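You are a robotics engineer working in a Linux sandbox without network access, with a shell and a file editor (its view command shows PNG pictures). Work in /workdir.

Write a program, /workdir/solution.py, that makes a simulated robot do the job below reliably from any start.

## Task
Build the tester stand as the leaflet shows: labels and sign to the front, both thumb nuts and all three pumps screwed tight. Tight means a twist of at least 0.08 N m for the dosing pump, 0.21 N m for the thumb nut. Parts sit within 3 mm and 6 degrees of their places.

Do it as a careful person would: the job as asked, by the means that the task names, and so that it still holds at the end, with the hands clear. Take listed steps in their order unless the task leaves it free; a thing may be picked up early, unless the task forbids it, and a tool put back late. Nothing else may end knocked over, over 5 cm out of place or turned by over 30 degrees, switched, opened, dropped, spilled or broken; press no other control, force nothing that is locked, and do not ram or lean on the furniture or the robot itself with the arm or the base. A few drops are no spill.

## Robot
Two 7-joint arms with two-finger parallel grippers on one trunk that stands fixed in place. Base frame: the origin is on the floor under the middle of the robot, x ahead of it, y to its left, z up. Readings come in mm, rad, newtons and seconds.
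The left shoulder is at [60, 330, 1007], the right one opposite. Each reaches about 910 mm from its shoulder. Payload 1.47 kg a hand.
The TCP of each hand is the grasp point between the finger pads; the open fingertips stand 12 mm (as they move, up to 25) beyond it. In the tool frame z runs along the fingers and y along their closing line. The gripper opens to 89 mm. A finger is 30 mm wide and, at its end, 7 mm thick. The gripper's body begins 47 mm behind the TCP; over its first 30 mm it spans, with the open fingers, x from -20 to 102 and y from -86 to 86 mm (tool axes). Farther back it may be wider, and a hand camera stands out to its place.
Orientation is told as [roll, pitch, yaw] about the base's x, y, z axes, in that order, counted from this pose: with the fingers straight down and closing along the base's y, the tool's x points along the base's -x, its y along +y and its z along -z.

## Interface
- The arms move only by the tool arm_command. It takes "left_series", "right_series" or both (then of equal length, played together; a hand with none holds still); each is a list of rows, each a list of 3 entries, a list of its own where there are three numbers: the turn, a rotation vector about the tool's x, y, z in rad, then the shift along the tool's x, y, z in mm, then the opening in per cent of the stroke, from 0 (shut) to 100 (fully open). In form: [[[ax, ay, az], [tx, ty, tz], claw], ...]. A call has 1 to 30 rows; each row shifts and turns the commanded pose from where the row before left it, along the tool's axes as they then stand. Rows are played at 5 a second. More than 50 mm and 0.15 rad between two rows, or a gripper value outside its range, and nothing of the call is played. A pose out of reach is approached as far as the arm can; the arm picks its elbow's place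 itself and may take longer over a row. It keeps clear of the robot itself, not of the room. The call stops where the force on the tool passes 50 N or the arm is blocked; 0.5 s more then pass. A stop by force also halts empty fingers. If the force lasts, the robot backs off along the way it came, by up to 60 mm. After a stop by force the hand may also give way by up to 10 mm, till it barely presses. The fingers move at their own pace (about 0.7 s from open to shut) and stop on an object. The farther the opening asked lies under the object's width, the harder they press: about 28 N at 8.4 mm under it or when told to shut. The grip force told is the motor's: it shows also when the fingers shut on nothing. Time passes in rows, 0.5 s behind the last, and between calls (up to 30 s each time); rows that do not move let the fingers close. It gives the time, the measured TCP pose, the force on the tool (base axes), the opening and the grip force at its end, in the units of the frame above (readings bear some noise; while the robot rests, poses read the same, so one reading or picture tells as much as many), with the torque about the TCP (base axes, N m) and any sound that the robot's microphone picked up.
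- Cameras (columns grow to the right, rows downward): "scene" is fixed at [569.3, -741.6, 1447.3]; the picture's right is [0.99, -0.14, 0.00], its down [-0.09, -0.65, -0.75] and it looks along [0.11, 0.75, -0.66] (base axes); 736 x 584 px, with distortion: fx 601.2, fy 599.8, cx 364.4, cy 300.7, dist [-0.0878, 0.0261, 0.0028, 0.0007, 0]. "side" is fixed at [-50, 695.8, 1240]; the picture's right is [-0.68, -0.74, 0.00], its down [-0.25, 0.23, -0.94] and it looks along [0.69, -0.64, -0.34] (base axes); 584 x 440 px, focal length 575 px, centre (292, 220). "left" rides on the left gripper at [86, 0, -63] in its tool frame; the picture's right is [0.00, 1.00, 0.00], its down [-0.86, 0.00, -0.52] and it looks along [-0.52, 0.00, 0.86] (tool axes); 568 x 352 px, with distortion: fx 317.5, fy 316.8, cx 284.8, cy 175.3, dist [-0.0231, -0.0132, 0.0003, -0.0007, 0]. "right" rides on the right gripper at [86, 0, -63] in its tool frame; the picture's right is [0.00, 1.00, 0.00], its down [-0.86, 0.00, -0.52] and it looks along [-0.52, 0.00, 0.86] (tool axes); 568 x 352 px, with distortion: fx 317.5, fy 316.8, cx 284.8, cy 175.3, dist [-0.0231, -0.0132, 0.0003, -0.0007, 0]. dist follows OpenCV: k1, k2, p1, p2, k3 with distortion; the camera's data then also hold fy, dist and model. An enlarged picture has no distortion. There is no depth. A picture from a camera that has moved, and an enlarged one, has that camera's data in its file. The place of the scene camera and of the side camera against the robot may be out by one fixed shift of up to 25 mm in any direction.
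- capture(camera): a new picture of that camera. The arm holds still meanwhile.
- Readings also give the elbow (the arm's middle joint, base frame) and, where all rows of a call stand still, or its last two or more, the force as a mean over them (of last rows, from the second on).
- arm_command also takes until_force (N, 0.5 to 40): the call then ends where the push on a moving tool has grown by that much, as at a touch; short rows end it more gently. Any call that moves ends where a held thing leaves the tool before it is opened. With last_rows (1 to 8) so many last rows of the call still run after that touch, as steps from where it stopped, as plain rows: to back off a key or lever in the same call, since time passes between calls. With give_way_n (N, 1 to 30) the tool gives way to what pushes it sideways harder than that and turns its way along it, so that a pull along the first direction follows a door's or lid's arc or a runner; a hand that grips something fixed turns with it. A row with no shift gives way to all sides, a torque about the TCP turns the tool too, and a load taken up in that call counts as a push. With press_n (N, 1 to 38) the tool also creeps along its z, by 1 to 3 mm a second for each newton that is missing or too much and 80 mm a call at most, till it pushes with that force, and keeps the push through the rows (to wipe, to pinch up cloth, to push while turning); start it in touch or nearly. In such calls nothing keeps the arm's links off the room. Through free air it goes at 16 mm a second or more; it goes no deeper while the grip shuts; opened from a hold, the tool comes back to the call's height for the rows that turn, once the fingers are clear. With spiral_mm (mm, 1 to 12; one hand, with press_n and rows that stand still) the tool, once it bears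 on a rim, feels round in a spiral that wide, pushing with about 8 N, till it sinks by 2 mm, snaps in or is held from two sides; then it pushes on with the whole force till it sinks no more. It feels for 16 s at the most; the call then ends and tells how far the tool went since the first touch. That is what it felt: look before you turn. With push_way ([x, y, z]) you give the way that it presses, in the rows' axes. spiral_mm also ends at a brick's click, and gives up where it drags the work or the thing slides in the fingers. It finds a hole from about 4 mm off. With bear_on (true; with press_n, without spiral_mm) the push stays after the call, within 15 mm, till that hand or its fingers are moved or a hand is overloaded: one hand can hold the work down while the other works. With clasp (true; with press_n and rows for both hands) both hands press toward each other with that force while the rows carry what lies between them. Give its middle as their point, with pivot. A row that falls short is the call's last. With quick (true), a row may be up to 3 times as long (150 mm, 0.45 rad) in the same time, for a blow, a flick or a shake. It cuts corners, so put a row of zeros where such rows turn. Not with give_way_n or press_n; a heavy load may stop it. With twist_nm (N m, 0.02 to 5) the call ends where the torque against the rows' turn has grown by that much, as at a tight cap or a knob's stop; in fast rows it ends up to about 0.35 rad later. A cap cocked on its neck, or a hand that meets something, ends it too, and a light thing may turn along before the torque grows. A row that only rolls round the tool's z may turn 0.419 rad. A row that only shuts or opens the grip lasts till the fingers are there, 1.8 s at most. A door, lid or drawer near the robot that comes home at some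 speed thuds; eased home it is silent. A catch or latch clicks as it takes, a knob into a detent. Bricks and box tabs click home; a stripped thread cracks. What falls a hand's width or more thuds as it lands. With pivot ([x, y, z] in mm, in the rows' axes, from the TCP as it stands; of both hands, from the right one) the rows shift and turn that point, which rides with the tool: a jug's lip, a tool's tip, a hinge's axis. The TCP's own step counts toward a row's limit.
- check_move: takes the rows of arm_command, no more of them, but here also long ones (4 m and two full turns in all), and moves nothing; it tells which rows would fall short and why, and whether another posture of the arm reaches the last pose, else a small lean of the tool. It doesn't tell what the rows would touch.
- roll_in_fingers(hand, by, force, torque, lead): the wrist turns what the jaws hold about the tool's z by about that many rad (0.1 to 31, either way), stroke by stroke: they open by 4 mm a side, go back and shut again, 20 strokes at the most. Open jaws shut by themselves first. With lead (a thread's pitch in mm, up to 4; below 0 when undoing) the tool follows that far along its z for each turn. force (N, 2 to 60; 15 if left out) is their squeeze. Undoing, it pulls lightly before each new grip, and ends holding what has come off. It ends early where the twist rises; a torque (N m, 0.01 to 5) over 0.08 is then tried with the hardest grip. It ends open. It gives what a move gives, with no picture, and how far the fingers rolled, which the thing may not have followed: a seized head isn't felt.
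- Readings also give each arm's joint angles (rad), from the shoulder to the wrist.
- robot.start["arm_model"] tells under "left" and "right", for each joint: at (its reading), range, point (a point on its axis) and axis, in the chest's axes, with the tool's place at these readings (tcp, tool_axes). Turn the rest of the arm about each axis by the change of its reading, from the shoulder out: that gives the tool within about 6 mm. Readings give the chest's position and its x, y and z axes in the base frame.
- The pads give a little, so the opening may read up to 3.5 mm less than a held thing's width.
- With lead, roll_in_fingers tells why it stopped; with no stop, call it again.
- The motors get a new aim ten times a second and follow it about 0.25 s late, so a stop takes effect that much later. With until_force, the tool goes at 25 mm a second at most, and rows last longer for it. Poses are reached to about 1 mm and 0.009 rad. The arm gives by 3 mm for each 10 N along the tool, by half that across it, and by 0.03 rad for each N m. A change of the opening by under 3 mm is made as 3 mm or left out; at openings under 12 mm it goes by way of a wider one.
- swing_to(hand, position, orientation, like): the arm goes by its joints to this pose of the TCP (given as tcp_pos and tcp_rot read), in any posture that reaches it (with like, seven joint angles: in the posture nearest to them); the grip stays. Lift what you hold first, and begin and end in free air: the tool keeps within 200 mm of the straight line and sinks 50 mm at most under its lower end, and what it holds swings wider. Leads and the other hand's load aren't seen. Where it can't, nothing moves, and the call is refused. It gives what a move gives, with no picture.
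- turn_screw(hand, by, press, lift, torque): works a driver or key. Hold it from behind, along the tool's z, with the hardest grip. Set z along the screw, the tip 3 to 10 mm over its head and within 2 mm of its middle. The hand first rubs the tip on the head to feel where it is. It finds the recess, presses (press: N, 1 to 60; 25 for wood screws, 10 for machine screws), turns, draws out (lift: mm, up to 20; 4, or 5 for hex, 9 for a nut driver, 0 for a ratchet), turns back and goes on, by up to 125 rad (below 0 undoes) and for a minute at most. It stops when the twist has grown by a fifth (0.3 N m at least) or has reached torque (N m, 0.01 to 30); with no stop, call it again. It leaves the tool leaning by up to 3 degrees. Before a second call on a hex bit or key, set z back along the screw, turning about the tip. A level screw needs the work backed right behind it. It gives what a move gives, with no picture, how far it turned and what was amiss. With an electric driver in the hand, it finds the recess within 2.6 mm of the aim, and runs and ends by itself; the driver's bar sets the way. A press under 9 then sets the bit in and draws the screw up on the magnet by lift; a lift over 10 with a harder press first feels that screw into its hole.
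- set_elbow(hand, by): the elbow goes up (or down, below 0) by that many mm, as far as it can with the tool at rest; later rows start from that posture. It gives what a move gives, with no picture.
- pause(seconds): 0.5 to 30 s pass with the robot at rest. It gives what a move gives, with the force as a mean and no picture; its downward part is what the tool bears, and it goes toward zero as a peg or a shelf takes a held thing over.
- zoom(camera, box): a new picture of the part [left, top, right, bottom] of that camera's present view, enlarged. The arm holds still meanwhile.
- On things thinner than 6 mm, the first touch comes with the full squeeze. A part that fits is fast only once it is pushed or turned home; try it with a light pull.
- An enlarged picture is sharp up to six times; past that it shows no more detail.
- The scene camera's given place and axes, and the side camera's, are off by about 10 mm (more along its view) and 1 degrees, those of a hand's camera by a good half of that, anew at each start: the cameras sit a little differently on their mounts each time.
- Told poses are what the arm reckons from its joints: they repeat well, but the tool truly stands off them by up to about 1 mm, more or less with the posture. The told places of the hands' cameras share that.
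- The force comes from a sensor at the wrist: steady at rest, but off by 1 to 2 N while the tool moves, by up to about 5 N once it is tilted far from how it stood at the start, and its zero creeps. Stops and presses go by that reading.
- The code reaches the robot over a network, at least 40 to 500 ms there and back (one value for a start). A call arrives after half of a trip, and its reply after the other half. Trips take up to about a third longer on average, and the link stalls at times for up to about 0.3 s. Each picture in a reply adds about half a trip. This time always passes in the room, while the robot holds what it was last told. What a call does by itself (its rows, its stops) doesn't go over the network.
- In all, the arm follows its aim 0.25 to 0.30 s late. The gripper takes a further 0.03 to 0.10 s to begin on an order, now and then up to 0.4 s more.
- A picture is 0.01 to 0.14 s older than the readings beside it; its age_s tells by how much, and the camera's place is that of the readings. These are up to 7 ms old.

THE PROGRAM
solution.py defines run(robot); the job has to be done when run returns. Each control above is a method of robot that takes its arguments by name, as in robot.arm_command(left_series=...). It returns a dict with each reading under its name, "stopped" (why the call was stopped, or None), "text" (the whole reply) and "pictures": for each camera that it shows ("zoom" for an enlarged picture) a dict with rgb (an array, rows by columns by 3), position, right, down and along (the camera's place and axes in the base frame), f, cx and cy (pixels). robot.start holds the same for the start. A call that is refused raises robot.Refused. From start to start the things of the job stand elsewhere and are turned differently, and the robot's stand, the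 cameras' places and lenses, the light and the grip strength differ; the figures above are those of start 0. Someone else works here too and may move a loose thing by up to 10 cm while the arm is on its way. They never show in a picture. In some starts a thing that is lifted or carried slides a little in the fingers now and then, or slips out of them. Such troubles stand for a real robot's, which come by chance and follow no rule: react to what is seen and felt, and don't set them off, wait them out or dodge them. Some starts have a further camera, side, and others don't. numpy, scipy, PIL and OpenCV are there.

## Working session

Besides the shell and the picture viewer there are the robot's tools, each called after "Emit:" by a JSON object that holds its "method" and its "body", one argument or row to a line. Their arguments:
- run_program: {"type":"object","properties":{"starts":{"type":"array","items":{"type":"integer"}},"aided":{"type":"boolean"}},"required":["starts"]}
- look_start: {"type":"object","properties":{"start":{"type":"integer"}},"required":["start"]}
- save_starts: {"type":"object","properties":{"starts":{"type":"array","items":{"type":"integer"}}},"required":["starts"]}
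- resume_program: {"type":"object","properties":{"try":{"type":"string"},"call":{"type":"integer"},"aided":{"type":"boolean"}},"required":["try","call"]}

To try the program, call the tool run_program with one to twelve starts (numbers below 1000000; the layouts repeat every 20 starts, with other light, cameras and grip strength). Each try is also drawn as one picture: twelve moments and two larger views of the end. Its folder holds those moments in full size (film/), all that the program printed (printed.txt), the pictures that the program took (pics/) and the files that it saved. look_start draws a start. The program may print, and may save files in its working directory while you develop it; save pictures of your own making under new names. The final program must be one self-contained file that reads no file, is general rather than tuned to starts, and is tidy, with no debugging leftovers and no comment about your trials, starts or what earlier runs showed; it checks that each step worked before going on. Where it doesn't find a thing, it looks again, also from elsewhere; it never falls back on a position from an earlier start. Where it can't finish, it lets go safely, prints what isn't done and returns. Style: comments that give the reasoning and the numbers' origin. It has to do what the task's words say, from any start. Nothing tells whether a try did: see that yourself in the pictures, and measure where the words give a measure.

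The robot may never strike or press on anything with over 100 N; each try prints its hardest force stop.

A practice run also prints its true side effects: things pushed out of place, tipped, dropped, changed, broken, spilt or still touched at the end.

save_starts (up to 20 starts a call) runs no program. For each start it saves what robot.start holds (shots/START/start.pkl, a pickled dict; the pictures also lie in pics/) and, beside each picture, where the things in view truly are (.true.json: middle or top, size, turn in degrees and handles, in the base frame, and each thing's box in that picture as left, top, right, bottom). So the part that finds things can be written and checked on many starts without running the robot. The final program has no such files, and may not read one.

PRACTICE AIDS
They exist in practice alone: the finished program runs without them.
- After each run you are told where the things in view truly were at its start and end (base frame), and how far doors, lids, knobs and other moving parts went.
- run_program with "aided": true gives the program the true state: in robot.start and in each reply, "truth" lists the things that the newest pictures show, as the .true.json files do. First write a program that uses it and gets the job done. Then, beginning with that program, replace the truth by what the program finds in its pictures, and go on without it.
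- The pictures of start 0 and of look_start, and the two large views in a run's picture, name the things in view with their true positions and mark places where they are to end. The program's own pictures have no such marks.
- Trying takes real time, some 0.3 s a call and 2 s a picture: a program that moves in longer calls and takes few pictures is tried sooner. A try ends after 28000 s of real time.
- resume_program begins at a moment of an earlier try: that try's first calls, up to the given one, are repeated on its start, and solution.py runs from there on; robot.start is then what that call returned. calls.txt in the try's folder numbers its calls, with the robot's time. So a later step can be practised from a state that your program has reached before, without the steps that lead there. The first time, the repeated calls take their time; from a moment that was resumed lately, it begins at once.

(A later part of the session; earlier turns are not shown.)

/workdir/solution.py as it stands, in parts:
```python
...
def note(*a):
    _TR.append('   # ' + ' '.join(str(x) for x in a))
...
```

Emit:
{"method": "run_program", "body": {
  "starts": [110,111,112,113,114,115,116,117,118,119]
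}}

```text
start 110: the program ran to its end; ended at 977 s after 394 calls; force stops 0; side effects: none; picture: runs/051_start110/film.png
truly, at the start (base frame, mm): tester bottle middle [546.0, 310.0, 792.0], turned -98.0 degrees; tester bottle middle [575.0, 417.0, 792.0], turned -125.0 degrees; tester bottle middle [574.0, 198.0, 792.0], turned -82.0 degrees; locking plate middle [685.0, 330.0, 758.0], turned -90.0 degrees; drip tray middle [643.0, -266.0, 749.0], turned -96.0 degrees; tester sign middle [770.0, 290.0, 841.0], turned -90.0 degrees; dosing pump middle [748.0, -230.0, 812.0], turned -90.0 degrees; dosing pump middle [748.0, -300.0, 812.0], turned -90.0 degrees; dosing pump middle [748.0, -370.0, 812.0], turned -90.0 degrees; thumb nut middle [580.0, -206.0, 748.0], turned -103.0 degrees; thumb nut middle [540.0, -260.0, 748.0], turned -112.0 degrees
truly, at the end (base frame, mm): tester bottle middle [711.0, 72.0, 806.0], turned -90.0 degrees; tester bottle middle [710.0, 0.0, 806.0], turned -90.0 degrees; tester bottle middle [711.0, -72.0, 806.0], turned -90.0 degrees; locking plate middle [711.0, 0.0, 839.0], turned 90.0 degrees; drip tray middle [659.0, 0.0, 763.0], turned -90.0 degrees; tester sign middle [772.0, 290.0, 841.0], turned -90.0 degrees; dosing pump middle [748.0, -230.0, 812.0], turned -90.0 degrees; dosing pump middle [748.0, -300.0, 812.0], turned -90.0 degrees; dosing pump middle [748.0, -370.0, 812.0], turned -90.0 degrees; thumb nut middle [710.0, 126.0, 850.0], turned -128.0 degrees; thumb nut middle [710.0, -126.0, 850.0], turned -129.0 degrees
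[57] trouble: the right hand stopped: HARNESS drop at [612. 118. 876.]
[76] found orange bottle (541.7, 190.5, 762.2; yaw -30.9, tilt 89.4) [-0.9  0.5  0. ]
[101] found orange bottle (548.6, 180.5, 740.9; yaw 0.3, tilt 0.2) [ 0. -0.  1.]
[170] trouble: the left hand stopped: HARNESS drop at [611. 198. 832.]
[183] found locking plate (600.9, 232.7, 740.3; yaw -179.0, tilt 2.5) [ 0. -0.  1.]
[276] trouble: the left hand stopped: HARNESS drop at [610. 130. 807.]
[291] found thumb nut (613.7, 62.1, 757.6; yaw 154.0, tilt 0.0) [-0.  0. -1.]
[315] found thumb nut (544.9, 195.7, 753.8; yaw 44.8, tilt 90.0) [0.7 0.7 0. ]
[393] The stand is built.
calls 394 shots 66 wall 1033

start 111: the program ran to its end; ended at 865 s after 367 calls; force stops 0; side effects: none; picture: runs/051_start111/film.png
truly, at the start (base frame, mm): tester bottle middle [582.0, 298.0, 792.0], turned -103.0 degrees; tester bottle middle [546.0, 394.0, 792.0], turned -86.0 degrees; tester bottle middle [571.0, 140.0, 792.0], turned -90.0 degrees; locking plate middle [685.0, 330.0, 758.0], turned -90.0 degrees; drip tray middle [672.0, -257.0, 749.0], turned -88.0 degrees; tester sign middle [770.0, 290.0, 841.0], turned -90.0 degrees; dosing pump middle [748.0, -230.0, 812.0], turned -90.0 degrees; dosing pump middle [748.0, -300.0, 812.0], turned -90.0 degrees; dosing pump middle [748.0, -370.0, 812.0], turned -90.0 degrees; thumb nut middle [585.0, -216.0, 748.0], turned -67.0 degrees; thumb nut middle [556.0, -266.0, 748.0], turned -85.0 degrees; tester stand base middle [700.0, 0.0, 801.0], turned -90.0 degrees
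truly, at the end (base frame, mm): tester bottle middle [711.0, 71.0, 806.0], turned -90.0 degrees; tester bottle middle [710.0, -1.0, 806.0], turned -90.0 degrees; tester bottle middle [710.0, -72.0, 806.0], turned -90.0 degrees; locking plate middle [711.0, 1.0, 839.0], turned 90.0 degrees; drip tray middle [659.0, 0.0, 763.0], turned -90.0 degrees; tester sign middle [772.0, 290.0, 841.0], turned -90.0 degrees; dosing pump middle [748.0, -230.0, 812.0], turned -90.0 degrees; dosing pump middle [748.0, -300.0, 812.0], turned -90.0 degrees; dosing pump middle [748.0, -370.0, 812.0], turned -90.0 degrees; thumb nut middle [710.0, 126.0, 850.0], turned -93.0 degrees; thumb nut middle [710.0, -126.0, 850.0], turned 65.0 degrees
[86] trouble: the left hand stopped: HARNESS drop at [609. 336. 876.]
[99] found green bottle (591.4, 434.9, 762.7; yaw -112.4, tilt 89.8) [ 0.2  1.  -0. ]
[126] found green bottle (549.6, 439.1, 740.1; yaw -0.2, tilt 0.2) [ 0. -0.  1.]
[156] trouble: the left hand stopped: HARNESS drop at [610. 335. 832.]
[169] found locking plate (623.4, 330.4, 739.9; yaw -179.8, tilt 0.6) [0. 0. 1.]
[186] found locking plate (598.8, 441.4, 740.0; yaw 173.3, tilt 0.4) [0. 0. 1.]
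[216] trouble: the right hand stopped: HARNESS drop at [ 640. -187.  867.]
[229] found thumb nut (610.7, -214.4, 740.8; yaw -173.6, tilt 0.9) [-0. -0.  1.]
[366] The stand is built.
calls 367 shots 63 wall 962

start 112: the program ran to its end; ended at 1187 s after 343 calls; force stops 0; side effects: none; picture: runs/051_start112/film.png
truly, at the start (base frame, mm): tester bottle middle [564.0, 304.0, 792.0], turned -64.0 degrees; tester bottle middle [574.0, 434.0, 792.0], turned -112.0 degrees; tester bottle middle [596.0, 191.0, 792.0], turned -102.0 degrees; locking plate middle [685.0, 330.0, 758.0], turned -90.0 degrees; drip tray middle [681.0, -312.0, 749.0], turned -92.0 degrees; tester sign middle [770.0, 290.0, 841.0], turned -90.0 degrees; dosing pump middle [748.0, -230.0, 812.0], turned -90.0 degrees; dosing pump middle [748.0, -300.0, 812.0], turned -90.0 degrees; dosing pump middle [748.0, -370.0, 812.0], turned -90.0 degrees; thumb nut middle [565.0, -231.0, 748.0], turned -117.0 degrees; thumb nut middle [524.0, -281.0, 748.0], turned -88.0 degrees
truly, at the end (base frame, mm): tester bottle middle [564.0, 304.0, 792.0], turned -64.0 degrees; tester bottle middle [574.0, 434.0, 792.0], turned -112.0 degrees; tester bottle middle [596.0, 191.0, 792.0], turned -102.0 degrees; locking plate middle [685.0, 330.0, 758.0], turned -90.0 degrees; drip tray middle [577.0, 29.0, 758.0], turned -90.0 degrees; tester sign middle [770.0, 290.0, 841.0], turned -90.0 degrees; dosing pump middle [748.0, -230.0, 812.0], turned -90.0 degrees; dosing pump middle [748.0, -300.0, 812.0], turned -90.0 degrees; dosing pump middle [748.0, -370.0, 812.0], turned -90.0 degrees; thumb nut middle [565.0, -231.0, 748.0], turned -117.0 degrees; thumb nut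 middle [524.0, -281.0, 748.0], turned -88.0 degrees
[37] trouble: the right hand stopped: HARNESS drop at [626. -31. 811.]
[52] found drip tray (609.0, -9.1, 750.2; yaw -0.1, tilt 45.5) [ 0.7 -0.   0.7]
[71] found drip tray (552.0, 17.4, 758.4; yaw 1.2, tilt 89.9) [1. 0. 0.]
[87] found drip tray (765.0, -323.3, 746.0; yaw 177.4, tilt 0.0) [-0.  0.  1.]
[87] trouble: no hand can bring the drip tray from where it is to its place
[91] found drip tray (820.9, -202.7, 853.7; yaw -58.2, tilt 65.0) [-0.3  0.9  0.4]
[94] trouble: the drip tray is not where it was
[119] found drip tray (540.7, -30.6, 758.8; yaw -179.0, tilt 89.9) [ 1.  0. -0.]
[138] found drip tray (564.2, 10.9, 758.5; yaw -179.2, tilt 89.9) [ 1.  0. -0.]
[155] found drip tray (542.7, -31.8, 758.8; yaw 0.7, tilt 90.0) [1. 0. 0.]
[180] found drip tray (568.9, 7.7, 758.7; yaw 0.4, tilt 90.0) [1. 0. 0.]
[197] found drip tray (766.6, -323.5, 746.0; yaw 175.2, tilt 0.0) [-0. -0.  1.]
[197] trouble: no hand can bring the drip tray from where it is to its place
[206] found drip tray (754.0, -307.1, 768.6; yaw -179.5, tilt 56.5) [ 0.8 -0.1  0.6]
[206] trouble: no hand can bring the drip tray from where it is to its place
[221] found drip tray (757.1, -293.0, 762.5; yaw -11.0, tilt 66.5) [ 0.9 -0.2  0.4]
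[221] trouble: no hand can bring the drip tray from where it is to its place
[243] found drip tray (547.0, -35.2, 758.7; yaw -179.9, tilt 90.0) [1. 0. 0.]
[263] found drip tray (572.6, 5.6, 758.4; yaw -0.1, tilt 90.0) [ 1. -0. -0.]
[280] found drip tray (539.8, 39.7, 758.3; yaw -0.2, tilt 90.0) [ 1. -0. -0.]
[297] found drip tray (540.4, -10.8, 758.5; yaw -0.2, tilt 90.0) [ 1. -0. -0.]
[320] found drip tray (765.3, -323.3, 746.0; yaw 176.1, tilt 0.0) [-0.  0.  1.]
[320] trouble: no hand can bring the drip tray from where it is to its place
[324] found drip tray (814.6, -199.6, 852.4; yaw -50.9, tilt 64.2) [-0.3  0.8  0.4]
[326] trouble: the drip tray is not where it was
[335] found drip tray (883.4, -149.7, 812.2; yaw -82.0, tilt 84.9) [-0.2  1.  -0.1]
[335] trouble: no hand can bring the drip tray from where it is to its place
[339] found drip tray (792.2, -538.3, 839.8; yaw 55.2, tilt 27.6) [-0.2 -0.4  0.9]
[341] trouble: the drip tray is not where it was
[341] Given up: the drip tray could not be fitted. Not done: drip tray, orange bottle, yellow bottle, green bottle, 
calls 343 shots 104 wall 1228

start 113: the program ran to its end; ended at 1376 s after 516 calls; force stops 0; side effects: none; picture: runs/051_start113/film.png
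truly, at the start (base frame, mm): tester bottle middle [556.0, 307.0, 792.0], turned -67.0 degrees; tester bottle middle [563.0, 403.0, 792.0], turned -116.0 degrees; tester bottle middle [558.0, 123.0, 792.0], turned -114.0 degrees; locking plate middle [685.0, 330.0, 758.0], turned -90.0 degrees; drip tray middle [652.0, -301.0, 749.0], turned -88.0 degrees; tester sign middle [770.0, 290.0, 841.0], turned -90.0 degrees; dosing pump middle [748.0, -230.0, 812.0], turned -90.0 degrees; dosing pump middle [748.0, -300.0, 812.0], turned -90.0 degrees; dosing pump middle [748.0, -370.0, 812.0], turned -90.0 degrees; thumb nut middle [576.0, -226.0, 748.0], turned -114.0 degrees; thumb nut middle [531.0, -307.0, 748.0], turned -97.0 degrees
truly, at the end (base frame, mm): tester bottle middle [710.0, 72.0, 806.0], turned -90.0 degrees; tester bottle middle [710.0, 0.0, 806.0], turned -90.0 degrees; tester bottle middle [710.0, -72.0, 806.0], turned -90.0 degrees; locking plate middle [711.0, 0.0, 839.0], turned -90.0 degrees; drip tray middle [659.0, 1.0, 763.0], turned -90.0 degrees; tester sign middle [772.0, 290.0, 841.0], turned -90.0 degrees; dosing pump middle [748.0, -230.0, 812.0], turned -90.0 degrees; dosing pump middle [748.0, -300.0, 812.0], turned -90.0 degrees; dosing pump middle [748.0, -370.0, 812.0], turned -90.0 degrees; thumb nut middle [710.0, 126.0, 850.0], turned -170.0 degrees; thumb nut middle [710.0, -126.0, 850.0], turned 53.0 degrees
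[97] trouble: the left hand stopped: HARNESS drop at [617. 146. 876.]
[110] found green bottle (598.6, 190.7, 761.4; yaw -18.4, tilt 90.0) [-0.9  0.3  0. ]
[135] found green bottle (551.0, 220.1, 740.1; yaw 45.0, tilt 0.2) [-0. -0.  1.]
[165] trouble: the left hand stopped: HARNESS drop at [660.   6. 899.]
[179] found locking plate (613.8, 2.1, 748.8; yaw 0.1, tilt 20.6) [-0.4  0.   0.9]
[197] found locking plate (593.4, 5.9, 739.8; yaw 0.8, tilt 0.5) [0. 0. 1.]
[215] found locking plate (562.6, 35.6, 739.8; yaw 0.2, tilt 0.4) [0. 0. 1.]
[243] trouble: the right hand stopped: stopped in row 8 (right hand): the held thing left the tool; the commanded po
[257] found thumb nut (531.1, -308.8, 740.9; yaw -17.9, tilt 0.0) [ 0. -0.  1.]
[259] trouble: the thumb nut is not where it was
[272] found thumb nut (531.6, -308.9, 741.2; yaw -147.5, tilt 0.0) [-0. -0.  1.]
[280] trouble: the right hand stopped: stopped in row 7 (right hand): the held thing left the tool; the commanded po
[294] found thumb nut (592.7, -245.7, 758.9; yaw 101.7, tilt 0.8) [-0.  0. -1.]
[321] found thumb nut (584.1, -342.8, 754.2; yaw 45.2, tilt 90.0) [0.7 0.7 0. ]
[399] trouble: the left hand stopped: HARNESS drop at [ 572. -218.  832.]
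[413] found thumb nut (584.3, -216.0, 754.2; yaw 39.2, tilt 89.9) [0.8 0.6 0. ]
[437] found thumb nut (590.2, -246.8, 754.2; yaw 90.0, tilt 90.0) [0. 1. 0.]
[515] The stand is built.
calls 516 shots 100 wall 1397

start 114: the program ran to its end; ended at 818 s after 321 calls; force stops 0; side effects: none; picture: runs/051_start114/film.png
truly, at the start (base frame, mm): tester bottle middle [592.0, 315.0, 792.0], turned -90.0 degrees; tester bottle middle [554.0, 395.0, 792.0], turned -131.0 degrees; tester bottle middle [561.0, 223.0, 792.0], turned -71.0 degrees; locking plate middle [685.0, 330.0, 758.0], turned -90.0 degrees; drip tray middle [653.0, -332.0, 749.0], turned -94.0 degrees; tester sign middle [770.0, 290.0, 841.0], turned -90.0 degrees; dosing pump middle [748.0, -230.0, 812.0], turned -90.0 degrees; dosing pump middle [748.0, -300.0, 812.0], turned -90.0 degrees; dosing pump middle [748.0, -370.0, 812.0], turned -90.0 degrees; thumb nut middle [589.0, -239.0, 748.0], turned -58.0 degrees; thumb nut middle [538.0, -299.0, 748.0], turned -91.0 degrees
truly, at the end (base frame, mm): tester bottle middle [710.0, 72.0, 806.0], turned -90.0 degrees; tester bottle middle [710.0, -1.0, 806.0], turned -90.0 degrees; tester bottle middle [710.0, -72.0, 806.0], turned -90.0 degrees; locking plate middle [710.0, -1.0, 839.0], turned -90.0 degrees; drip tray middle [659.0, 0.0, 763.0], turned -90.0 degrees; tester sign middle [772.0, 290.0, 841.0], turned -90.0 degrees; dosing pump middle [748.0, -230.0, 812.0], turned -90.0 degrees; dosing pump middle [748.0, -300.0, 812.0], turned -90.0 degrees; dosing pump middle [748.0, -370.0, 812.0], turned -90.0 degrees; thumb nut middle [710.0, 126.0, 850.0], turned -49.0 degrees; thumb nut middle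 [710.0, -126.0, 850.0], turned -119.0 degrees
[112] trouble: the left hand stopped: HARNESS drop at [608.   5. 853.]
[127] found locking plate (611.8, -4.1, 747.3; yaw 0.3, tilt 18.1) [-0.3 -0.   1. ]
[147] found locking plate (587.0, 2.8, 740.0; yaw 5.8, tilt 0.5) [0. 0. 1.]
[239] trouble: the left hand stopped: HARNESS drop at [610. 130. 929.]
[253] found thumb nut (530.6, 158.6, 740.7; yaw -97.8, tilt 0.0) [-0. -0.  1.]
[320] The stand is built.
calls 321 shots 49 wall 845

start 115: the program ran to its end; ended at 1021 s after 409 calls; force stops 0; side effects: none; picture: runs/051_start115/film.png
truly, at the start (base frame, mm): tester bottle middle [586.0, 317.0, 792.0], turned -107.0 degrees; tester bottle middle [552.0, 394.0, 792.0], turned -83.0 degrees; tester bottle middle [563.0, 150.0, 792.0], turned -84.0 degrees; locking plate middle [685.0, 330.0, 758.0], turned -90.0 degrees; drip tray middle [678.0, -286.0, 749.0], turned -92.0 degrees; tester sign middle [770.0, 290.0, 841.0], turned -90.0 degrees; dosing pump middle [748.0, -230.0, 812.0], turned -90.0 degrees; dosing pump middle [748.0, -300.0, 812.0], turned -90.0 degrees; dosing pump middle [748.0, -370.0, 812.0], turned -90.0 degrees; thumb nut middle [532.0, -169.0, 748.0], turned -125.0 degrees; thumb nut middle [598.0, -239.0, 748.0], turned -72.0 degrees
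truly, at the end (base frame, mm): tester bottle middle [710.0, 71.0, 806.0], turned -90.0 degrees; tester bottle middle [709.0, 0.0, 806.0], turned -90.0 degrees; tester bottle middle [710.0, -72.0, 806.0], turned -90.0 degrees; locking plate middle [711.0, -1.0, 839.0], turned -90.0 degrees; drip tray middle [659.0, -1.0, 763.0], turned -90.0 degrees; tester sign middle [772.0, 290.0, 841.0], turned -90.0 degrees; dosing pump middle [748.0, -230.0, 812.0], turned -90.0 degrees; dosing pump middle [748.0, -300.0, 812.0], turned -90.0 degrees; dosing pump middle [748.0, -370.0, 812.0], turned -90.0 degrees; thumb nut middle [710.0, 126.0, 850.0], turned -118.0 degrees; thumb nut middle [710.0, -126.0, 850.0], turned -128.0 degrees
[56] trouble: the right hand stopped: HARNESS drop at [710. -78. 878.]
[65] found orange bottle (736.4, -11.2, 809.3; yaw 63.2, tilt 51.6) [ 0.8 -0.1 -0.6]
[65] trouble: no hand can bring the orange bottle from where it is to its place
[75] found orange bottle (690.1, -13.4, 777.0; yaw 2.0, tilt 0.1) [0. 0. 1.]
[141] trouble: the left hand stopped: HARNESS drop at [610.   5. 900.]
[156] found locking plate (611.5, 1.7, 747.6; yaw 0.0, tilt 16.1) [-0.3 -0.   1. ]
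[174] found locking plate (595.8, 7.4, 740.8; yaw -4.2, tilt 0.3) [ 0. -0.  1.]
[192] found locking plate (565.6, 36.9, 740.6; yaw -8.0, tilt 0.4) [ 0. -0.  1.]
[222] trouble: the right hand stopped: HARNESS drop at [ 649. -127.  849.]
[236] found thumb nut (631.7, -164.5, 741.4; yaw 7.3, tilt 0.0) [0. 0. 1.]
[305] trouble: the left hand stopped: HARNESS drop at [627. -11. 866.]
[319] found thumb nut (608.5, -42.3, 741.0; yaw 5.3, tilt 0.0) [0. 0. 1.]
[408] The stand is built.
calls 409 shots 69 wall 1122

start 116: the program ran to its end; ended at 995 s after 395 calls; force stops 0; side effects: none; picture: runs/051_start116/film.png
truly, at the start (base frame, mm): tester bottle middle [578.0, 288.0, 792.0], turned -100.0 degrees; tester bottle middle [595.0, 357.0, 792.0], turned -98.0 degrees; tester bottle middle [583.0, 154.0, 792.0], turned -88.0 degrees; locking plate middle [685.0, 330.0, 758.0], turned -90.0 degrees; drip tray middle [680.0, -269.0, 749.0], turned -89.0 degrees; tester sign middle [770.0, 290.0, 841.0], turned -90.0 degrees; dosing pump middle [748.0, -230.0, 812.0], turned -90.0 degrees; dosing pump middle [748.0, -300.0, 812.0], turned -90.0 degrees; dosing pump middle [748.0, -370.0, 812.0], turned -90.0 degrees; thumb nut middle [541.0, -176.0, 748.0], turned -105.0 degrees; thumb nut middle [581.0, -315.0, 748.0], turned -68.0 degrees; tester stand base middle [700.0, 0.0, 801.0], turned -90.0 degrees
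truly, at the end (base frame, mm): tester bottle middle [709.0, 71.0, 806.0], turned -90.0 degrees; tester bottle middle [710.0, 0.0, 806.0], turned -90.0 degrees; tester bottle middle [709.0, -73.0, 806.0], turned -90.0 degrees; locking plate middle [710.0, -2.0, 839.0], turned -90.0 degrees; drip tray middle [658.0, -1.0, 763.0], turned -90.0 degrees; tester sign middle [772.0, 290.0, 841.0], turned -90.0 degrees; dosing pump middle [748.0, -230.0, 812.0], turned -90.0 degrees; dosing pump middle [748.0, -300.0, 812.0], turned -90.0 degrees; dosing pump middle [748.0, -370.0, 812.0], turned -90.0 degrees; thumb nut middle [709.0, 125.0, 850.0], turned -141.0 degrees; thumb nut middle [710.0, -127.0, 850.0], turned -53.0 degrees
[34] trouble: the right hand stopped: HARNESS drop at [609.  31. 812.]
[47] found drip tray (607.9, -28.7, 740.6; yaw 1.7, tilt 0.3) [0. 0. 1.]
[78] trouble: the right hand stopped: HARNESS drop at [611.  97. 876.]
[94] found orange bottle (582.4, 130.1, 762.5; yaw -11.3, tilt 89.3) [ 0. -1.  0.]
[164] trouble: the left hand stopped: HARNESS drop at [660.   5. 899.]
[180] found locking plate (611.9, 1.1, 747.5; yaw 179.8, tilt 17.3) [-0.3 -0.   1. ]
[199] found locking plate (604.2, 5.9, 740.8; yaw 0.3, tilt 0.6) [0. 0. 1.]
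[217] found locking plate (566.5, 27.3, 740.3; yaw 1.7, tilt 0.6) [0. 0. 1.]
[246] trouble: the right hand stopped: HARNESS drop at [ 609. -234.  848.]
[259] found thumb nut (596.7, -270.7, 741.1; yaw -37.5, tilt 0.0) [ 0. -0.  1.]
[394] The stand is built.
calls 395 shots 66 wall 1109

start 117: the program ran to its end; ended at 1400 s after 398 calls; force stops 0; side effects: none; picture: runs/051_start117/film.png
truly, at the start (base frame, mm): tester bottle middle [595.0, 301.0, 792.0], turned -98.0 degrees; tester bottle middle [594.0, 372.0, 792.0], turned -114.0 degrees; tester bottle middle [558.0, 213.0, 792.0], turned -78.0 degrees; locking plate middle [685.0, 330.0, 758.0], turned -90.0 degrees; drip tray middle [620.0, -292.0, 749.0], turned -93.0 degrees; tester sign middle [770.0, 290.0, 841.0], turned -90.0 degrees; dosing pump middle [748.0, -230.0, 812.0], turned -90.0 degrees; dosing pump middle [748.0, -300.0, 812.0], turned -90.0 degrees; dosing pump middle [748.0, -370.0, 812.0], turned -90.0 degrees; thumb nut middle [541.0, -251.0, 748.0], turned -91.0 degrees; thumb nut middle [555.0, -326.0, 748.0], turned -90.0 degrees
truly, at the end (base frame, mm): tester bottle middle [708.0, 71.0, 806.0], turned -89.0 degrees; tester bottle middle [709.0, -1.0, 806.0], turned -90.0 degrees; tester bottle middle [710.0, -73.0, 806.0], turned -89.0 degrees; locking plate middle [708.0, 0.0, 839.0], turned -89.0 degrees; drip tray middle [658.0, -2.0, 763.0], turned -89.0 degrees; tester sign middle [772.0, 290.0, 841.0], turned -90.0 degrees; dosing pump middle [748.0, -230.0, 812.0], turned -90.0 degrees; dosing pump middle [748.0, -300.0, 812.0], turned -90.0 degrees; dosing pump middle [748.0, -370.0, 812.0], turned -90.0 degrees; thumb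 nut middle [693.0, 134.0, 767.0], turned -116.0 degrees; thumb nut middle [710.0, -127.0, 850.0], turned -36.0 degrees
[70] trouble: the left hand stopped: HARNESS drop at [596. 306. 877.]
[83] found yellow bottle (593.8, 300.0, 740.4; yaw -8.6, tilt 0.3) [ 0. -0.  1.]
[130] trouble: the left hand stopped: HARNESS drop at [611.  34. 832.]
[143] found locking plate (609.1, 79.1, 747.5; yaw 0.6, tilt 15.6) [-0.3 -0.   1. ]
[160] found locking plate (607.2, 79.9, 747.0; yaw 0.3, tilt 15.7) [-0.3 -0.   1. ]
[177] found locking plate (605.4, 79.6, 740.5; yaw 0.3, tilt 0.5) [0. 0. 1.]
[205] trouble: the right hand stopped: HARNESS drop at [ 679. -165.  896.]
[218] found thumb nut (622.8, -207.1, 757.6; yaw -64.5, tilt 0.0) [ 0. -0. -1.]
[243] found thumb nut (590.7, -367.6, 753.6; yaw 90.0, tilt 90.0) [ 0.  1. -0.]
[322] trouble: the left hand stopped: HARNESS drop at [704. 130. 930.]
[330] found thumb nut (691.1, 127.7, 759.2; yaw 52.1, tilt 34.3) [0.3 0.4 0.8]
[330] trouble: no hand can bring the thumb nut from where it is to its place
[339] found thumb nut (684.1, 126.1, 768.6; yaw 38.9, tilt 90.0) [ 0.8  0.6 -0. ]
[339] trouble: no hand can bring the thumb nut from where it is to its place
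[347] found thumb nut (691.3, 127.7, 759.5; yaw 53.8, tilt 37.4) [0.4 0.5 0.8]
[347] trouble: no hand can bring the thumb nut from where it is to its place
[358] found thumb nut (702.6, 130.3, 768.7; yaw 162.1, tilt 90.0) [-1.   0.3  0. ]
[358] trouble: no hand can bring the thumb nut from where it is to its place
[364] found thumb nut (712.5, 135.0, 763.9; yaw -160.5, tilt 56.7) [-0.8 -0.3 -0.5]
[364] trouble: no hand can bring the thumb nut from where it is to its place
[371] found thumb nut (691.2, 127.1, 759.5; yaw 55.0, tilt 37.4) [0.3 0.5 0.8]
[371] trouble: no hand can bring the thumb nut from where it is to its place
[379] found thumb nut (691.3, 127.3, 759.3; yaw 55.7, tilt 35.8) [0.3 0.5 0.8]
[379] trouble: no hand can bring the thumb nut from where it is to its place
[387] found thumb nut (690.5, 128.4, 759.0; yaw 47.8, tilt 32.2) [0.4 0.4 0.8]
[387] trouble: no hand can bring the thumb nut from where it is to its place
[395] found thumb nut (691.3, 127.0, 759.3; yaw 55.3, tilt 35.9) [0.3 0.5 0.8]
[395] trouble: no hand can bring the thumb nut from where it is to its place
[396] Given up: the thumb nut could not be fitted. Not done: thumb nut.
calls 398 shots 92 wall 1568

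start 118: the program ran to its end; ended at 1096 s after 407 calls; force stops 0; side effects: none; picture: runs/051_start118/film.png
truly, at the start (base frame, mm): tester bottle middle [576.0, 302.0, 792.0], turned -68.0 degrees; tester bottle middle [596.0, 429.0, 792.0], turned -122.0 degrees; tester bottle middle [544.0, 205.0, 792.0], turned -102.0 degrees; locking plate middle [685.0, 330.0, 758.0], turned -90.0 degrees; drip tray middle [676.0, -307.0, 749.0], turned -82.0 degrees; tester sign middle [770.0, 290.0, 841.0], turned -90.0 degrees; dosing pump middle [748.0, -230.0, 812.0], turned -90.0 degrees; dosing pump middle [748.0, -300.0, 812.0], turned -90.0 degrees; dosing pump middle [748.0, -370.0, 812.0], turned -90.0 degrees; thumb nut middle [580.0, -207.0, 748.0], turned -108.0 degrees; thumb nut middle [555.0, -351.0, 748.0], turned -68.0 degrees; tester stand base middle [700.0, 0.0, 801.0], turned -90.0 degrees
truly, at the end (base frame, mm): tester bottle middle [711.0, 71.0, 806.0], turned -90.0 degrees; tester bottle middle [710.0, -1.0, 806.0], turned -91.0 degrees; tester bottle middle [710.0, -72.0, 806.0], turned -90.0 degrees; locking plate middle [710.0, 0.0, 839.0], turned -90.0 degrees; drip tray middle [658.0, 0.0, 763.0], turned -90.0 degrees; tester sign middle [772.0, 290.0, 841.0], turned -90.0 degrees; dosing pump middle [748.0, -230.0, 812.0], turned -90.0 degrees; dosing pump middle [748.0, -300.0, 812.0], turned -90.0 degrees; dosing pump middle [748.0, -370.0, 812.0], turned -90.0 degrees; thumb nut middle [710.0, 126.0, 850.0], turned -6.0 degrees; thumb nut middle [709.0, -126.0, 850.0], turned -170.0 degrees
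[95] trouble: the left hand stopped: HARNESS drop at [610. 259. 876.]
[108] found green bottle (619.4, 259.4, 760.7; yaw -34.2, tilt 90.0) [-0.3 -1.   0. ]
[135] found green bottle (551.5, 260.3, 740.0; yaw 0.1, tilt 0.1) [-0. -0.  1.]
[163] trouble: the left hand stopped: HARNESS drop at [608.   4. 899.]
[178] found locking plate (604.7, -15.0, 740.0; yaw -0.6, tilt 0.4) [0. 0. 1.]
[197] found locking plate (567.3, 5.2, 739.9; yaw 0.1, tilt 0.6) [0. 0. 1.]
[228] trouble: the right hand stopped: HARNESS drop at [ 585. -305.  823.]
[242] found thumb nut (557.3, -351.3, 741.1; yaw 102.7, tilt 1.2) [-0.  0.  1.]
[310] trouble: the left hand stopped: HARNESS drop at [606. 103. 805.]
[325] found thumb nut (599.9, 40.7, 753.4; yaw -123.9, tilt 90.0) [-0.6 -0.8 -0. ]
[406] The stand is built.
calls 407 shots 69 wall 1165

start 119: the program ran to its end; ended at 840 s after 354 calls; force stops 0; side effects: none; picture: runs/051_start119/film.png
truly, at the start (base frame, mm): tester bottle middle [609.0, 311.0, 792.0], turned -79.0 degrees; tester bottle middle [599.0, 441.0, 792.0], turned -114.0 degrees; tester bottle middle [590.0, 154.0, 792.0], turned -82.0 degrees; locking plate middle [685.0, 330.0, 758.0], turned -90.0 degrees; drip tray middle [662.0, -338.0, 749.0], turned -93.0 degrees; tester sign middle [770.0, 290.0, 841.0], turned -90.0 degrees; dosing pump middle [748.0, -230.0, 812.0], turned -90.0 degrees; dosing pump middle [748.0, -300.0, 812.0], turned -90.0 degrees; dosing pump middle [748.0, -370.0, 812.0], turned -90.0 degrees; thumb nut middle [558.0, -125.0, 748.0], turned -60.0 degrees; thumb nut middle [575.0, -294.0, 748.0], turned -75.0 degrees
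truly, at the end (base frame, mm): tester bottle middle [711.0, 71.0, 806.0], turned -90.0 degrees; tester bottle middle [710.0, -1.0, 806.0], turned -90.0 degrees; tester bottle middle [711.0, -72.0, 806.0], turned -90.0 degrees; locking plate middle [711.0, -1.0, 839.0], turned -90.0 degrees; drip tray middle [660.0, 0.0, 763.0], turned -90.0 degrees; tester sign middle [772.0, 290.0, 841.0], turned -90.0 degrees; dosing pump middle [748.0, -230.0, 812.0], turned -90.0 degrees; dosing pump middle [748.0, -300.0, 812.0], turned -90.0 degrees; dosing pump middle [748.0, -370.0, 812.0], turned -90.0 degrees; thumb nut middle [710.0, 126.0, 850.0], turned -61.0 degrees; thumb nut middle [710.0, -126.0, 850.0], turned 117.0 degrees
[114] trouble: the left hand stopped: HARNESS drop at [659.   5. 901.]
[128] found locking plate (603.7, -0.6, 740.0; yaw 0.3, tilt 0.4) [ 0. -0.  1.]
[147] found locking plate (593.8, 43.8, 740.3; yaw 0.2, tilt 0.6) [ 0. -0.  1.]
[176] trouble: the right hand stopped: HARNESS drop at [ 586. -271.  850.]
[189] found thumb nut (572.5, -294.1, 740.5; yaw 151.4, tilt 0.0) [-0.  0.  1.]
[256] trouble: the left hand stopped: HARNESS drop at [608.  14. 849.]
[269] found thumb nut (596.7, -24.1, 740.7; yaw -30.1, tilt 0.0) [ 0. -0.  1.]
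[353] The stand is built.
calls 354 shots 55 wall 916
```

```bash
cd /workdir && cp -r src dev/old/src_051 && cat src/e_find.py
```

```text
# --------------------------------------------------------------------------------------------
# Finding parts in pictures
# --------------------------------------------------------------------------------------------

CELL = 3.0                                                  # mm to a cell of the top view
TOP_VIEW = np.stack(np.meshgrid(np.arange(497, 870, CELL), np.arange(-630, 631, CELL), indexing="ij"), -1)
SURE = 0.5              # share of a part's expected edges that must be found for it to count as seen
PLAIN = 0.85            # above this share the edges alone are proof
FILLED = 0.55           # under it, this share of the part's surface has to show its colour too; gloss pales some


def at_height(xy, z):
    return np.concatenate([xy, np.full(xy.shape[:-1] + (1,), float(z))], -1)


def covered(shot, things):
    """Mask of the pixels that these things take up in a shot."""
    mask = np.zeros(shot.rgb.shape[:2], np.uint8)
    for thing in things:
        for solid in thing.solids:
            corners = (solid.lo + solid.hi) / 2 + (solid.hi - solid.lo + 2) / 2 * grid(*[(1, 1)] * 3)
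            seen = shot.camera.inv(thing.place(shot)(corners))
            if seen[:, 2].min() > 5:
                cv2.fillConvexPoly(mask, cv2.convexHull(np.clip(shot.pixels(seen), -5e3, 5e3).astype(np.int32)), 1)
    return mask > 0


def above_bench(shot, part, others, bench):
    """For each pixel, how far it lies above the bench in the part's tone. Where nothing is known to stand, most is bare."""
    tone = part.tone(cv2.GaussianBlur(shot.rgb, (0, 0), 1.0)).astype(np.float32)
    uv = shot.project(at_height(TOP_VIEW[4::4, ::4], bench))
    uv = uv[shot.within(uv)]
    bare = uv[sample(covered(shot, others + [fingers(shot)]).astype(np.uint8), uv) == 0]
    return tone - np.median(sample(tone, bare) if len(bare) > 20 else tone)


def likeness(shot, part, others, bench):
    """For each pixel, from 0 to 1, how much it has the part's colour."""
    above = above_bench(shot, part, others, bench)
    return np.clip(np.minimum(above - part.contrast[0], part.contrast[1] - above) / 0.15 + 0.5, 0, 1)


def slide(view, mask):
    return cv2.filter2D(view, -1, mask, borderType=cv2.BORDER_CONSTANT)


def candidates(shots, part, stances, others, bench):
    """Poses at which the part's colour fills its cross-sections and ends round them, the best first.

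    A stance is a pose that gives the height and the axes. The pictures are laid out as top views at
    three heights within the part, and its cross-sections at these heights are slid over them.
    """
    layers = []
    for shot in shots:
        free = ~covered(shot, [fingers(shot)] + [o for o in others if o.tone is part.tone])
        layers.append(np.dstack([likeness(shot, part, others, bench) * free, free]).astype(np.float32))
    own, body, found = Thing(part.name, [s for s in part.solids if s.own]), part.body, []
    for stance in stances:
        radius = np.linalg.norm((body @ stance.R.T)[:, :2], axis=1).max()
        heights = np.quantile((body @ stance.R.T)[:, 2], [0.2, 0.5, 0.8])
        views = np.zeros((3,) + TOP_VIEW.shape, np.float32)
        for view, height in zip(views, heights):
            for shot, layer in zip(shots, layers):
                uv = shot.project(at_height(TOP_VIEW, stance.p[2] + height))
                view += sample(layer, uv) * shot.within(uv)[..., None]
        cells = grid((radius + 10, CELL), (radius + 10, CELL))
        side = math.isqrt(len(cells))
        own.pose = Pose(R=stance.R)
        gaps = np.array([own.distance(at_height(cells, height)).reshape(side, side) for height in heights])
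        masks = np.dstack(list(gaps < 1) + [np.abs(gaps.min(0) - 7) < 3]).astype(np.float32)
        best, best_yaw = np.zeros(TOP_VIEW.shape[:2]), np.zeros(TOP_VIEW.shape[:2])
        for yaw in yaws_to_try(part, stance)[0]:
            turned = cv2.warpAffine(masks, cv2.getRotationMatrix2D((side // 2, side // 2), yaw, 1), (side, side))
            *cores, halo = cv2.split(turned)
            inside = sum(slide(view, core) for view, core in zip(views, cores))
            around = slide(views.mean(0), halo)
            score = inside[..., 0] / np.maximum(inside[..., 1], 0.7 * np.sum(cores))
            score -= 0.6 * around[..., 0] / np.maximum(around[..., 1], 0.3 * halo.sum())
            best_yaw[score > best], best = yaw, np.maximum(best, score)
        for _ in range(4):
            cell = np.unravel_index(best.argmax(), best.shape)
            if best[cell] > 0.2:
                found.append((best[cell], Pose(vec(*TOP_VIEW[cell], stance.p[2]), rz(best_yaw[cell]) @ stance.R)))
            best[np.linalg.norm(TOP_VIEW - TOP_VIEW[cell], axis=-1) < 25] = 0
    return sorted(found, key=lambda f: -f[0])


def yaws_to_try(part, stance):
    """Yaws for the search by colour, and further turns from the best of those for the search by edges."""
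    period = part.period if stance.tilt < 45 else 360
    length = np.abs(stance.R @ (part.hi - part.lo))[:2].max()
    if length > 80:
        return np.arange(-period / 2, period / 2, 5.0), np.linspace(-5, 5, 7)
    return [0.0], np.arange(-period / 2, period / 2, period / 20) if period else [0.0]


def surface(solids, spacing):
    """Points all over the faces of solids, about `spacing` apart."""
    out = []
    for solid in solids:
        axes = [np.linspace(a, b, math.ceil((b - a) / spacing) + 1) for a, b in zip(solid.lo, solid.hi)]
        points = np.stack(np.meshgrid(*axes), -1).reshape(-1, 3)
        points = points[Box(*zip(solid.lo, solid.hi)).distance(points) > -1e-6]
        if isinstance(solid, Rod):
            way = (points - solid.mid)[:, :2]
            points[:, :2] = solid.mid[:2] + unit(way) * np.abs(way).max(1, keepdims=True)
        out.append(points)
    return np.concatenate(out)


def refine(shots, part, others, spread=(3, 3, 0, 0, 0, 4), reaches=(3, 2, 2)):
    """Fit the part's pose to its edges, from where it is thought to be. Gives the share of edges found."""
    return agreement(fit([(s, part) for s in shots], [Free(part, "pose", spread)], others, reaches))


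def home_in(shots, part, pose, turns, others, span=7.5):
    """Search the edges within `span` mm of a pose and at these turns from it, then fit."""
    poses = [Pose(pose.p, rz(yaw) @ pose.R) for yaw in turns]
    search(shots, part, poses, grid((span, 1.5), (span, 1.5), (0, 1)), others)
    return refine(shots, part, others)


def find(shots, part, others, bench):
    """The pose of a part that stands as it was laid out, or None if it isn't seen."""
    best, best_pose = 0.0, None
    for fill, pose in candidates(shots, part, [Pose((0, 0, bench + part.fixture))], others, bench):
        if fill + 1 < best:
            break
        share = home_in(shots, part, pose, yaws_to_try(part, pose)[1], others)
        if share > SURE and overlap(part, others) < 0.2 and fill + share > best:
            best, best_pose = fill + share, part.pose
    return best_pose


def overlap(part, others):
    """The share of a part's surface that would lie inside other parts."""
    body = part.place()(part.body)
    return sum((other.distance(body) < -3).mean() for other in others if isinstance(other, Part) and other is not part)


def silhouette(shot, part, others, bench):
    """Mask of what has the part's colour, with labels, holes and glare spots filled in."""
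    alike = [other for other in others if other.tone is part.tone and other is not part]
    mask = likeness(shot, part, others, bench) + part.glare(shot.rgb) > 0.5
    mask = (mask & ~covered(shot, alike + [fingers(shot)])).astype(np.uint8)
    return cv2.drawContours(mask, cv2.findContours(mask, cv2.RETR_EXTERNAL, cv2.CHAIN_APPROX_SIMPLE)[0], -1, 1, cv2.FILLED)


def filling(shots, part, others, bench):
    """The share of the part, as far as it is in view, that has its colour."""
    values = [np.zeros(3)]
    for shot in shots:
        body = part.place(shot)(part.body)
        uv = shot.project(body)
        seen = shot.within(uv) & ~hidden(shot, body, [other for other in others if other is not part] + [fingers(shot)])
        mask = cv2.dilate(silhouette(shot, part, others, bench), np.ones((5, 5)))       # its border counts as inside
        values.append(sample(mask.astype(np.float32), uv[seen]))
    return float(np.concatenate(values).mean())


def recognised(shots, part, others, bench, share):
    """Whether a part is where a fit that found this share of its edges has put it. Edges may fit clutter by chance."""
    return share > PLAIN or (share > SURE and filling(shots, part, others, bench) > FILLED)


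def straying(shot, part, middle, others, bench):
    """For each pixel, how far (mm, 15 at most) it lies outside the part's colour; 2 at most where that may be hidden."""
    mask, distance = silhouette(shot, part, others, bench), np.linalg.norm(middle - shot.camera.p)
    outside = np.minimum(cv2.distanceTransform(1 - mask, cv2.DIST_L2, 3) * distance / shot.focal[0], 15)
    uv = np.stack(np.meshgrid(np.arange(2, shot.size[0], 4), np.arange(2, shot.size[1], 4)), -1)
    behind = hidden(shot, shot.camera.p + (distance - 25) * shot.rays(uv).reshape(-1, 3), others + [fingers(shot)])
    behind = cv2.resize(behind.reshape(uv.shape[:2]).astype(np.uint8), mask.shape[::-1])
    return np.where(behind, np.minimum(outside, 2), outside).astype(np.float32)


def tumble(shots, maps, part, middle, stance, bench, count):
    """Poses near a point that keep the part within its colour, the best first: level in a stance, or (None) anyhow.

    Many poses start in random attitudes; each tries ever smaller random steps and keeps those that are better.
    """
    chance, each, tries = np.random.default_rng(1), np.arange(count), 10
    points = chance.permutation(part.body)[:120] - part.middle
    radius, free = np.linalg.norm(points, axis=1).max(), vec(1, 1, 1) if stance is None else EZ
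    places = middle + chance.normal(size=(count, 3)) * 0.2 * radius
    axes = turn(chance.normal(size=(count, 3)) * 9 * free) @ (stance or Pose()).R
    for size in np.geomspace(0.3 * radius, 0.4, 36):
        steps = chance.normal(size=(count, tries, 6)) * size * (np.arange(tries) > 0)[:, None]
        places = places[:, None] + 0.5 * steps[..., :3]
        axes = turn(steps[..., 3:].reshape(-1, 3) * free / radius).reshape(count, tries, 3, 3) @ axes[:, None]
        cloud = places[:, :, None] + points @ axes.swapaxes(-1, -2)
        costs = np.maximum(bench - cloud[..., 2], 0) + sum(sample(m, shot.project(cloud)) for shot, m in zip(shots, maps))
        best = costs.mean(-1).argmin(1)
        places, axes, costs = places[each, best], axes[each, best], costs.mean(-1)[each, best]
    return [Pose(places[k] - axes[k] @ part.middle, axes[k]) for k in np.argsort(costs)]


def ground(points, others, bench):
    """The height of what is under each point. A point that is deep in a thing is taken to be beside it."""
    heights = np.full(len(points), bench)
    for other in others:
        local = other.place().inv(points)
        for solid in other.bulk if other.place().R[2, 2] > 0.95 else []:
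            above = local[:, 2] - solid.hi[2]
            over = (solid.distance(at_height(local[:, :2], solid.hi[2] - 1)) < 0) & (above > -14)
            heights[over] = np.maximum(heights, points[:, 2] - above)[over]
    return heights


def settled(part, others, bench):
    """The pose in which a part would come to rest from where it is, without sliding.

    Its centre sinks as far as it can while no point goes under what is below it: for small tilts, a linear program.
    A tilt has to gain 2 mm to a radian, so that round things don't roll for nothing.
    """
    pose, body = part.pose, surface(part.solids, 3.4)       # closer than the base's walls are thick
    for limit in (0.3, 0.2, 0.1, 0.03):
        points, centre = pose(body), pose(part.body.mean(0))
        (x, y, _), gaps = (points - centre).T, points[:, 2] - ground(points, others, bench)
        near = gaps < gaps.min() + 2 * limit * np.hypot(x, y).max()
        rise, *tilts = linprog([1, 2, 2, 2, 2], -np.stack([x * 0 + 1, y, -x, -y, x], 1)[near], gaps[near],
                               bounds=[(None, None)] + [(0, limit)] * 4).x
        tip = turn(vec(tilts[0] - tilts[2], tilts[1] - tilts[3], 0))
        pose = Pose(centre + tip @ (pose.p - centre) + rise * EZ, tip @ pose.R)
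    return pose


def find_fallen(shots, part, rough, others, bench):
    """The pose of a part that lies anyhow near a rough one, or None if it isn't seen there."""
    middle, best, best_pose = rough(part.middle), 0.0, None
    maps = [straying(shot, part, middle, others, bench) for shot in shots]
    level = [tumble(shots, maps, part, middle, stance, bench, 16)[0] for stance in part.stances]
    askew = []
    for pose in tumble(shots, maps, part, middle, None, bench, 64):
        if len(askew) < 3 and all(pose.R[:, 2] @ other.R[:, 2] < 0.94 for other in askew):
            askew.append(pose)
    for pose, free in [(pose, False) for pose in level] + [(pose, True) for pose in level + askew + [rough]]:
        # A block looks the same from both faces, and is taken to lie the right way up.
        part.pose = pose @ Pose(2 * part.middle, ry(180)) if part.period == 180 and pose.R[2, 2] < 0 else pose
        for resting in (False, True) if free else (True,):
            if resting:
                for reaches in ((8, 5), (3, 2, 2)):
                    part.pose = settled(part, others, bench)
                    share = refine(shots, part, others, (5, 5, 0.3, 0.3, 0.3, 10), reaches)
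            else:
                share = refine(shots, part, others, (5, 5, 8, 10, 10, 10), (8, 5, 3, 2, 2))
            if not recognised(shots, part, others, bench, share) or overlap(part, others) > 0.2:
                continue
            # More freedom always fits a little better, and a pose is less likely the farther it is from rest.
            unrest = np.linalg.norm(settled(part, others, bench)(part.body) - part.pose(part.body), axis=1).mean()
            merit = share + filling(shots, part, others, bench) - overlap(part, others) - min(unrest, 6) / 30 - 0.05 * (not resting)
            note("cand", part.name, resting, "share %.2f unrest %.1f merit %.2f" % (share, unrest, merit), part.pose, np.round(part.pose.R[:, 2], 1))
            if merit > best:
                best, best_pose = merit, part.pose
    if best_pose is not None and not part.period:       # a round part's turn isn't seen: level its y, where it is gripped
        x, y, z = best_pose.R[:, 2]
        return Pose(best_pose.p, rz(math.degrees(math.atan2(y, x))) @ ry(math.degrees(math.acos(np.clip(z, -1, 1)))))
    return best_pose


def find_fingers(hand, shots):
    """Shift the camera's mount, which may be 15 mm off its told place, till the fingers fit the pictures."""
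    seen = fingers(shots[0])
    search(shots, seen, [Pose()], grid((15, 1.5), (12, 1.5), (20, 2)), [])
    hand.mount = hand.mount.shifted(-seen.pose.p)
    fit([(s, fingers(s)) for s in shots], [Free(hand, "mount", (9, 9, 9, 0, 0, 0))], [], (3, 2, 2))


def calibrate(hand, shots, base, others):
    """Fit the camera's mount and the base's pose to views of the base from several sides, and to the fingers."""
    rough, outlines = base.pose, []
    for shot in shots:
        # Each view is matched on its own first: a mount that is off by a degree moves the base by 5 mm,
        # which is more than the distance between its many parallel edges.
        home_in([shot], base, rough, np.linspace(-3, 3, 7), others, span=12)
        free = Free(base, "pose", (4, 4, 6, 1, 1, 2))
        views = fit([(shot, base), (shot, fingers(shot))], [free], others, (3, 2, 2))
        outlines += views if agreement(views) > SURE else []
    base.pose = rough
    frees = [Free(hand, "mount", (5, 5, 5, 1, 1, 1)), Free(base, "pose", (9, 9, 9, 0, 0, 3))]
    if outlines:
        solve(outlines, frees, (30, 15, 8, 4, 2))
    pairs = [(shot, thing) for shot in shots for thing in (base, fingers(shot))]
    frees += [Free(shot, "tool", (0.5, 0.5, 0.5, 0.1, 0.1, 0.1)) for shot in shots]     # the arm's error in each posture
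    return agreement([o for o in fit(pairs, frees, others, (2, 1.5, 1.5)) if o.thing is base])


def face_label(shots, bottle, others, bench):
    """Turn a bottle's model by quarter turns till its label is on the side that lacks the bottle's colour.

    In the bottle's tone a label lies below the bench and a bare side 0.3 or more above it, but both
    grow pale when seen at a slant. Gives False if the pictures show neither the label nor three bare sides.
    """
    mid, half = (bottle.label.lo + bottle.label.hi) / 2, (bottle.label.hi - bottle.label.lo) / 2
    patch, sides = mid + 0.7 * half * grid((0, 1), (1, 0.25), (1, 0.25)), [bottle.pose @ Pose(R=rz(90 * k)) for k in range(4)]
    tones, squarest = np.full(4, np.nan), np.full(4, 0.25)
    for shot in shots:
        above, around = above_bench(shot, bottle, others, bench), [o for o in others if o is not bottle] + [fingers(shot)]
        for k, side in enumerate(sides):
            facing, uv = unit(shot.camera.p - side(mid)) @ -side.R[:, 0], shot.project(side(patch))
            seen = shot.within(uv) & ~hidden(shot, side(patch), around)
            if facing > squarest[k] and seen.mean() > 0.4:
                tones[k], squarest[k] = np.median(sample(above, uv[seen])), facing
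    choices = np.flatnonzero(tones < 0.05 if (tones < 0.05).any() else ~(tones > 0.25))
    if len(choices) == 1:
        bottle.pose = sides[choices[0]]
    return len(choices) == 1
```

View /workdir/runs/051_start117/film.png

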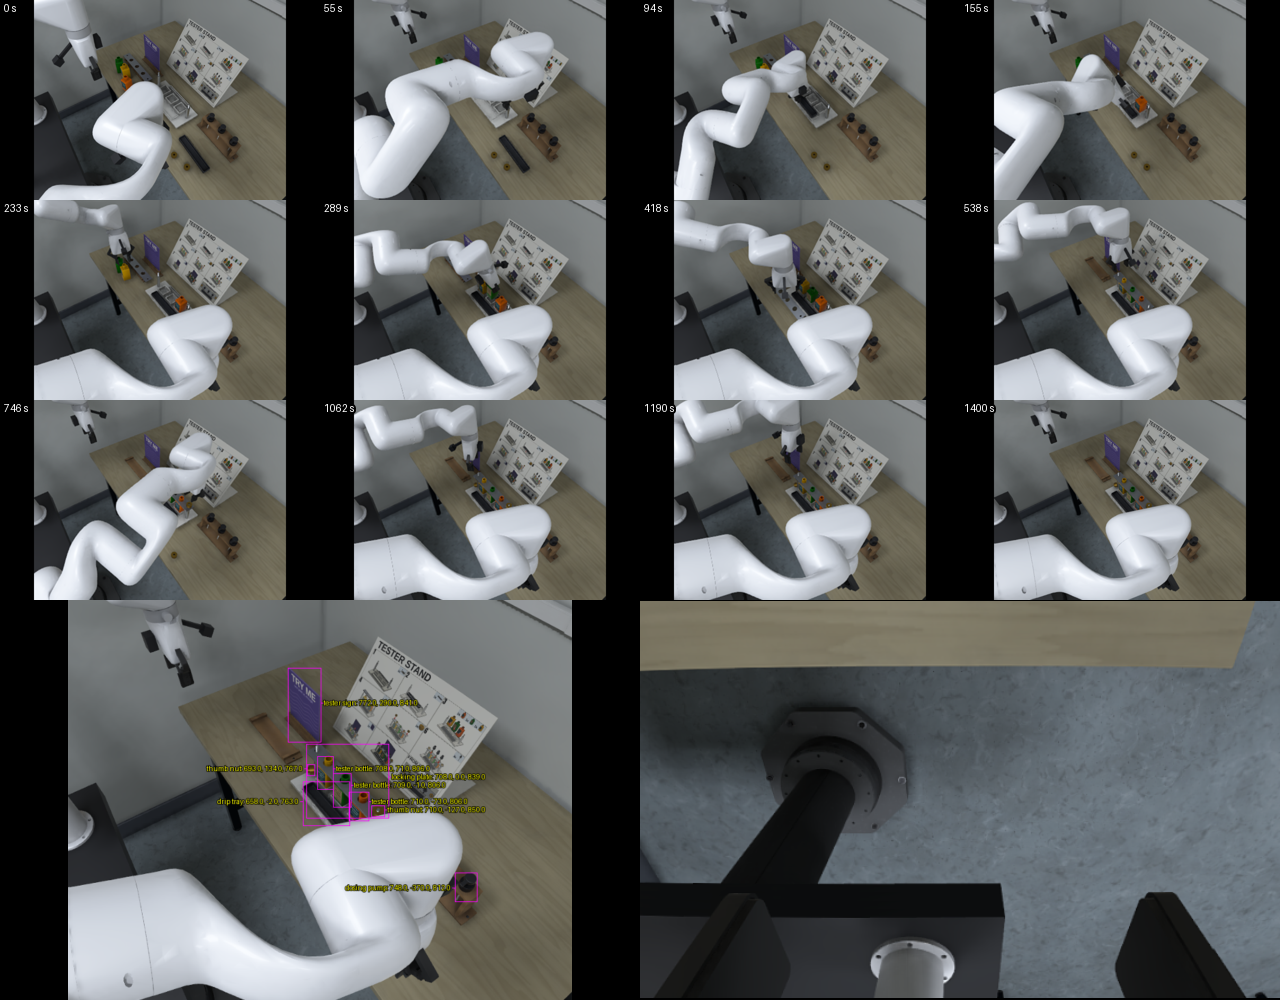

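```bash
cd /workdir && grep -n "note(" src/*.py | grep -v "^\S*:\s*note(" | grep -vP "^[^:]+:\d+:\s*note\(" ; cat > dev/final.sh <<'EOF'
#!/bin/bash
cd /workdir; cat src/*.py | grep -vP '^\s*note\(' > solution.py; python3 -c "import solution" && wc -l solution.py; grep -n "note(" solution.py
EOF
chmod +x dev/final.sh; dev/final.sh
```

```text
2112 solution.py
```

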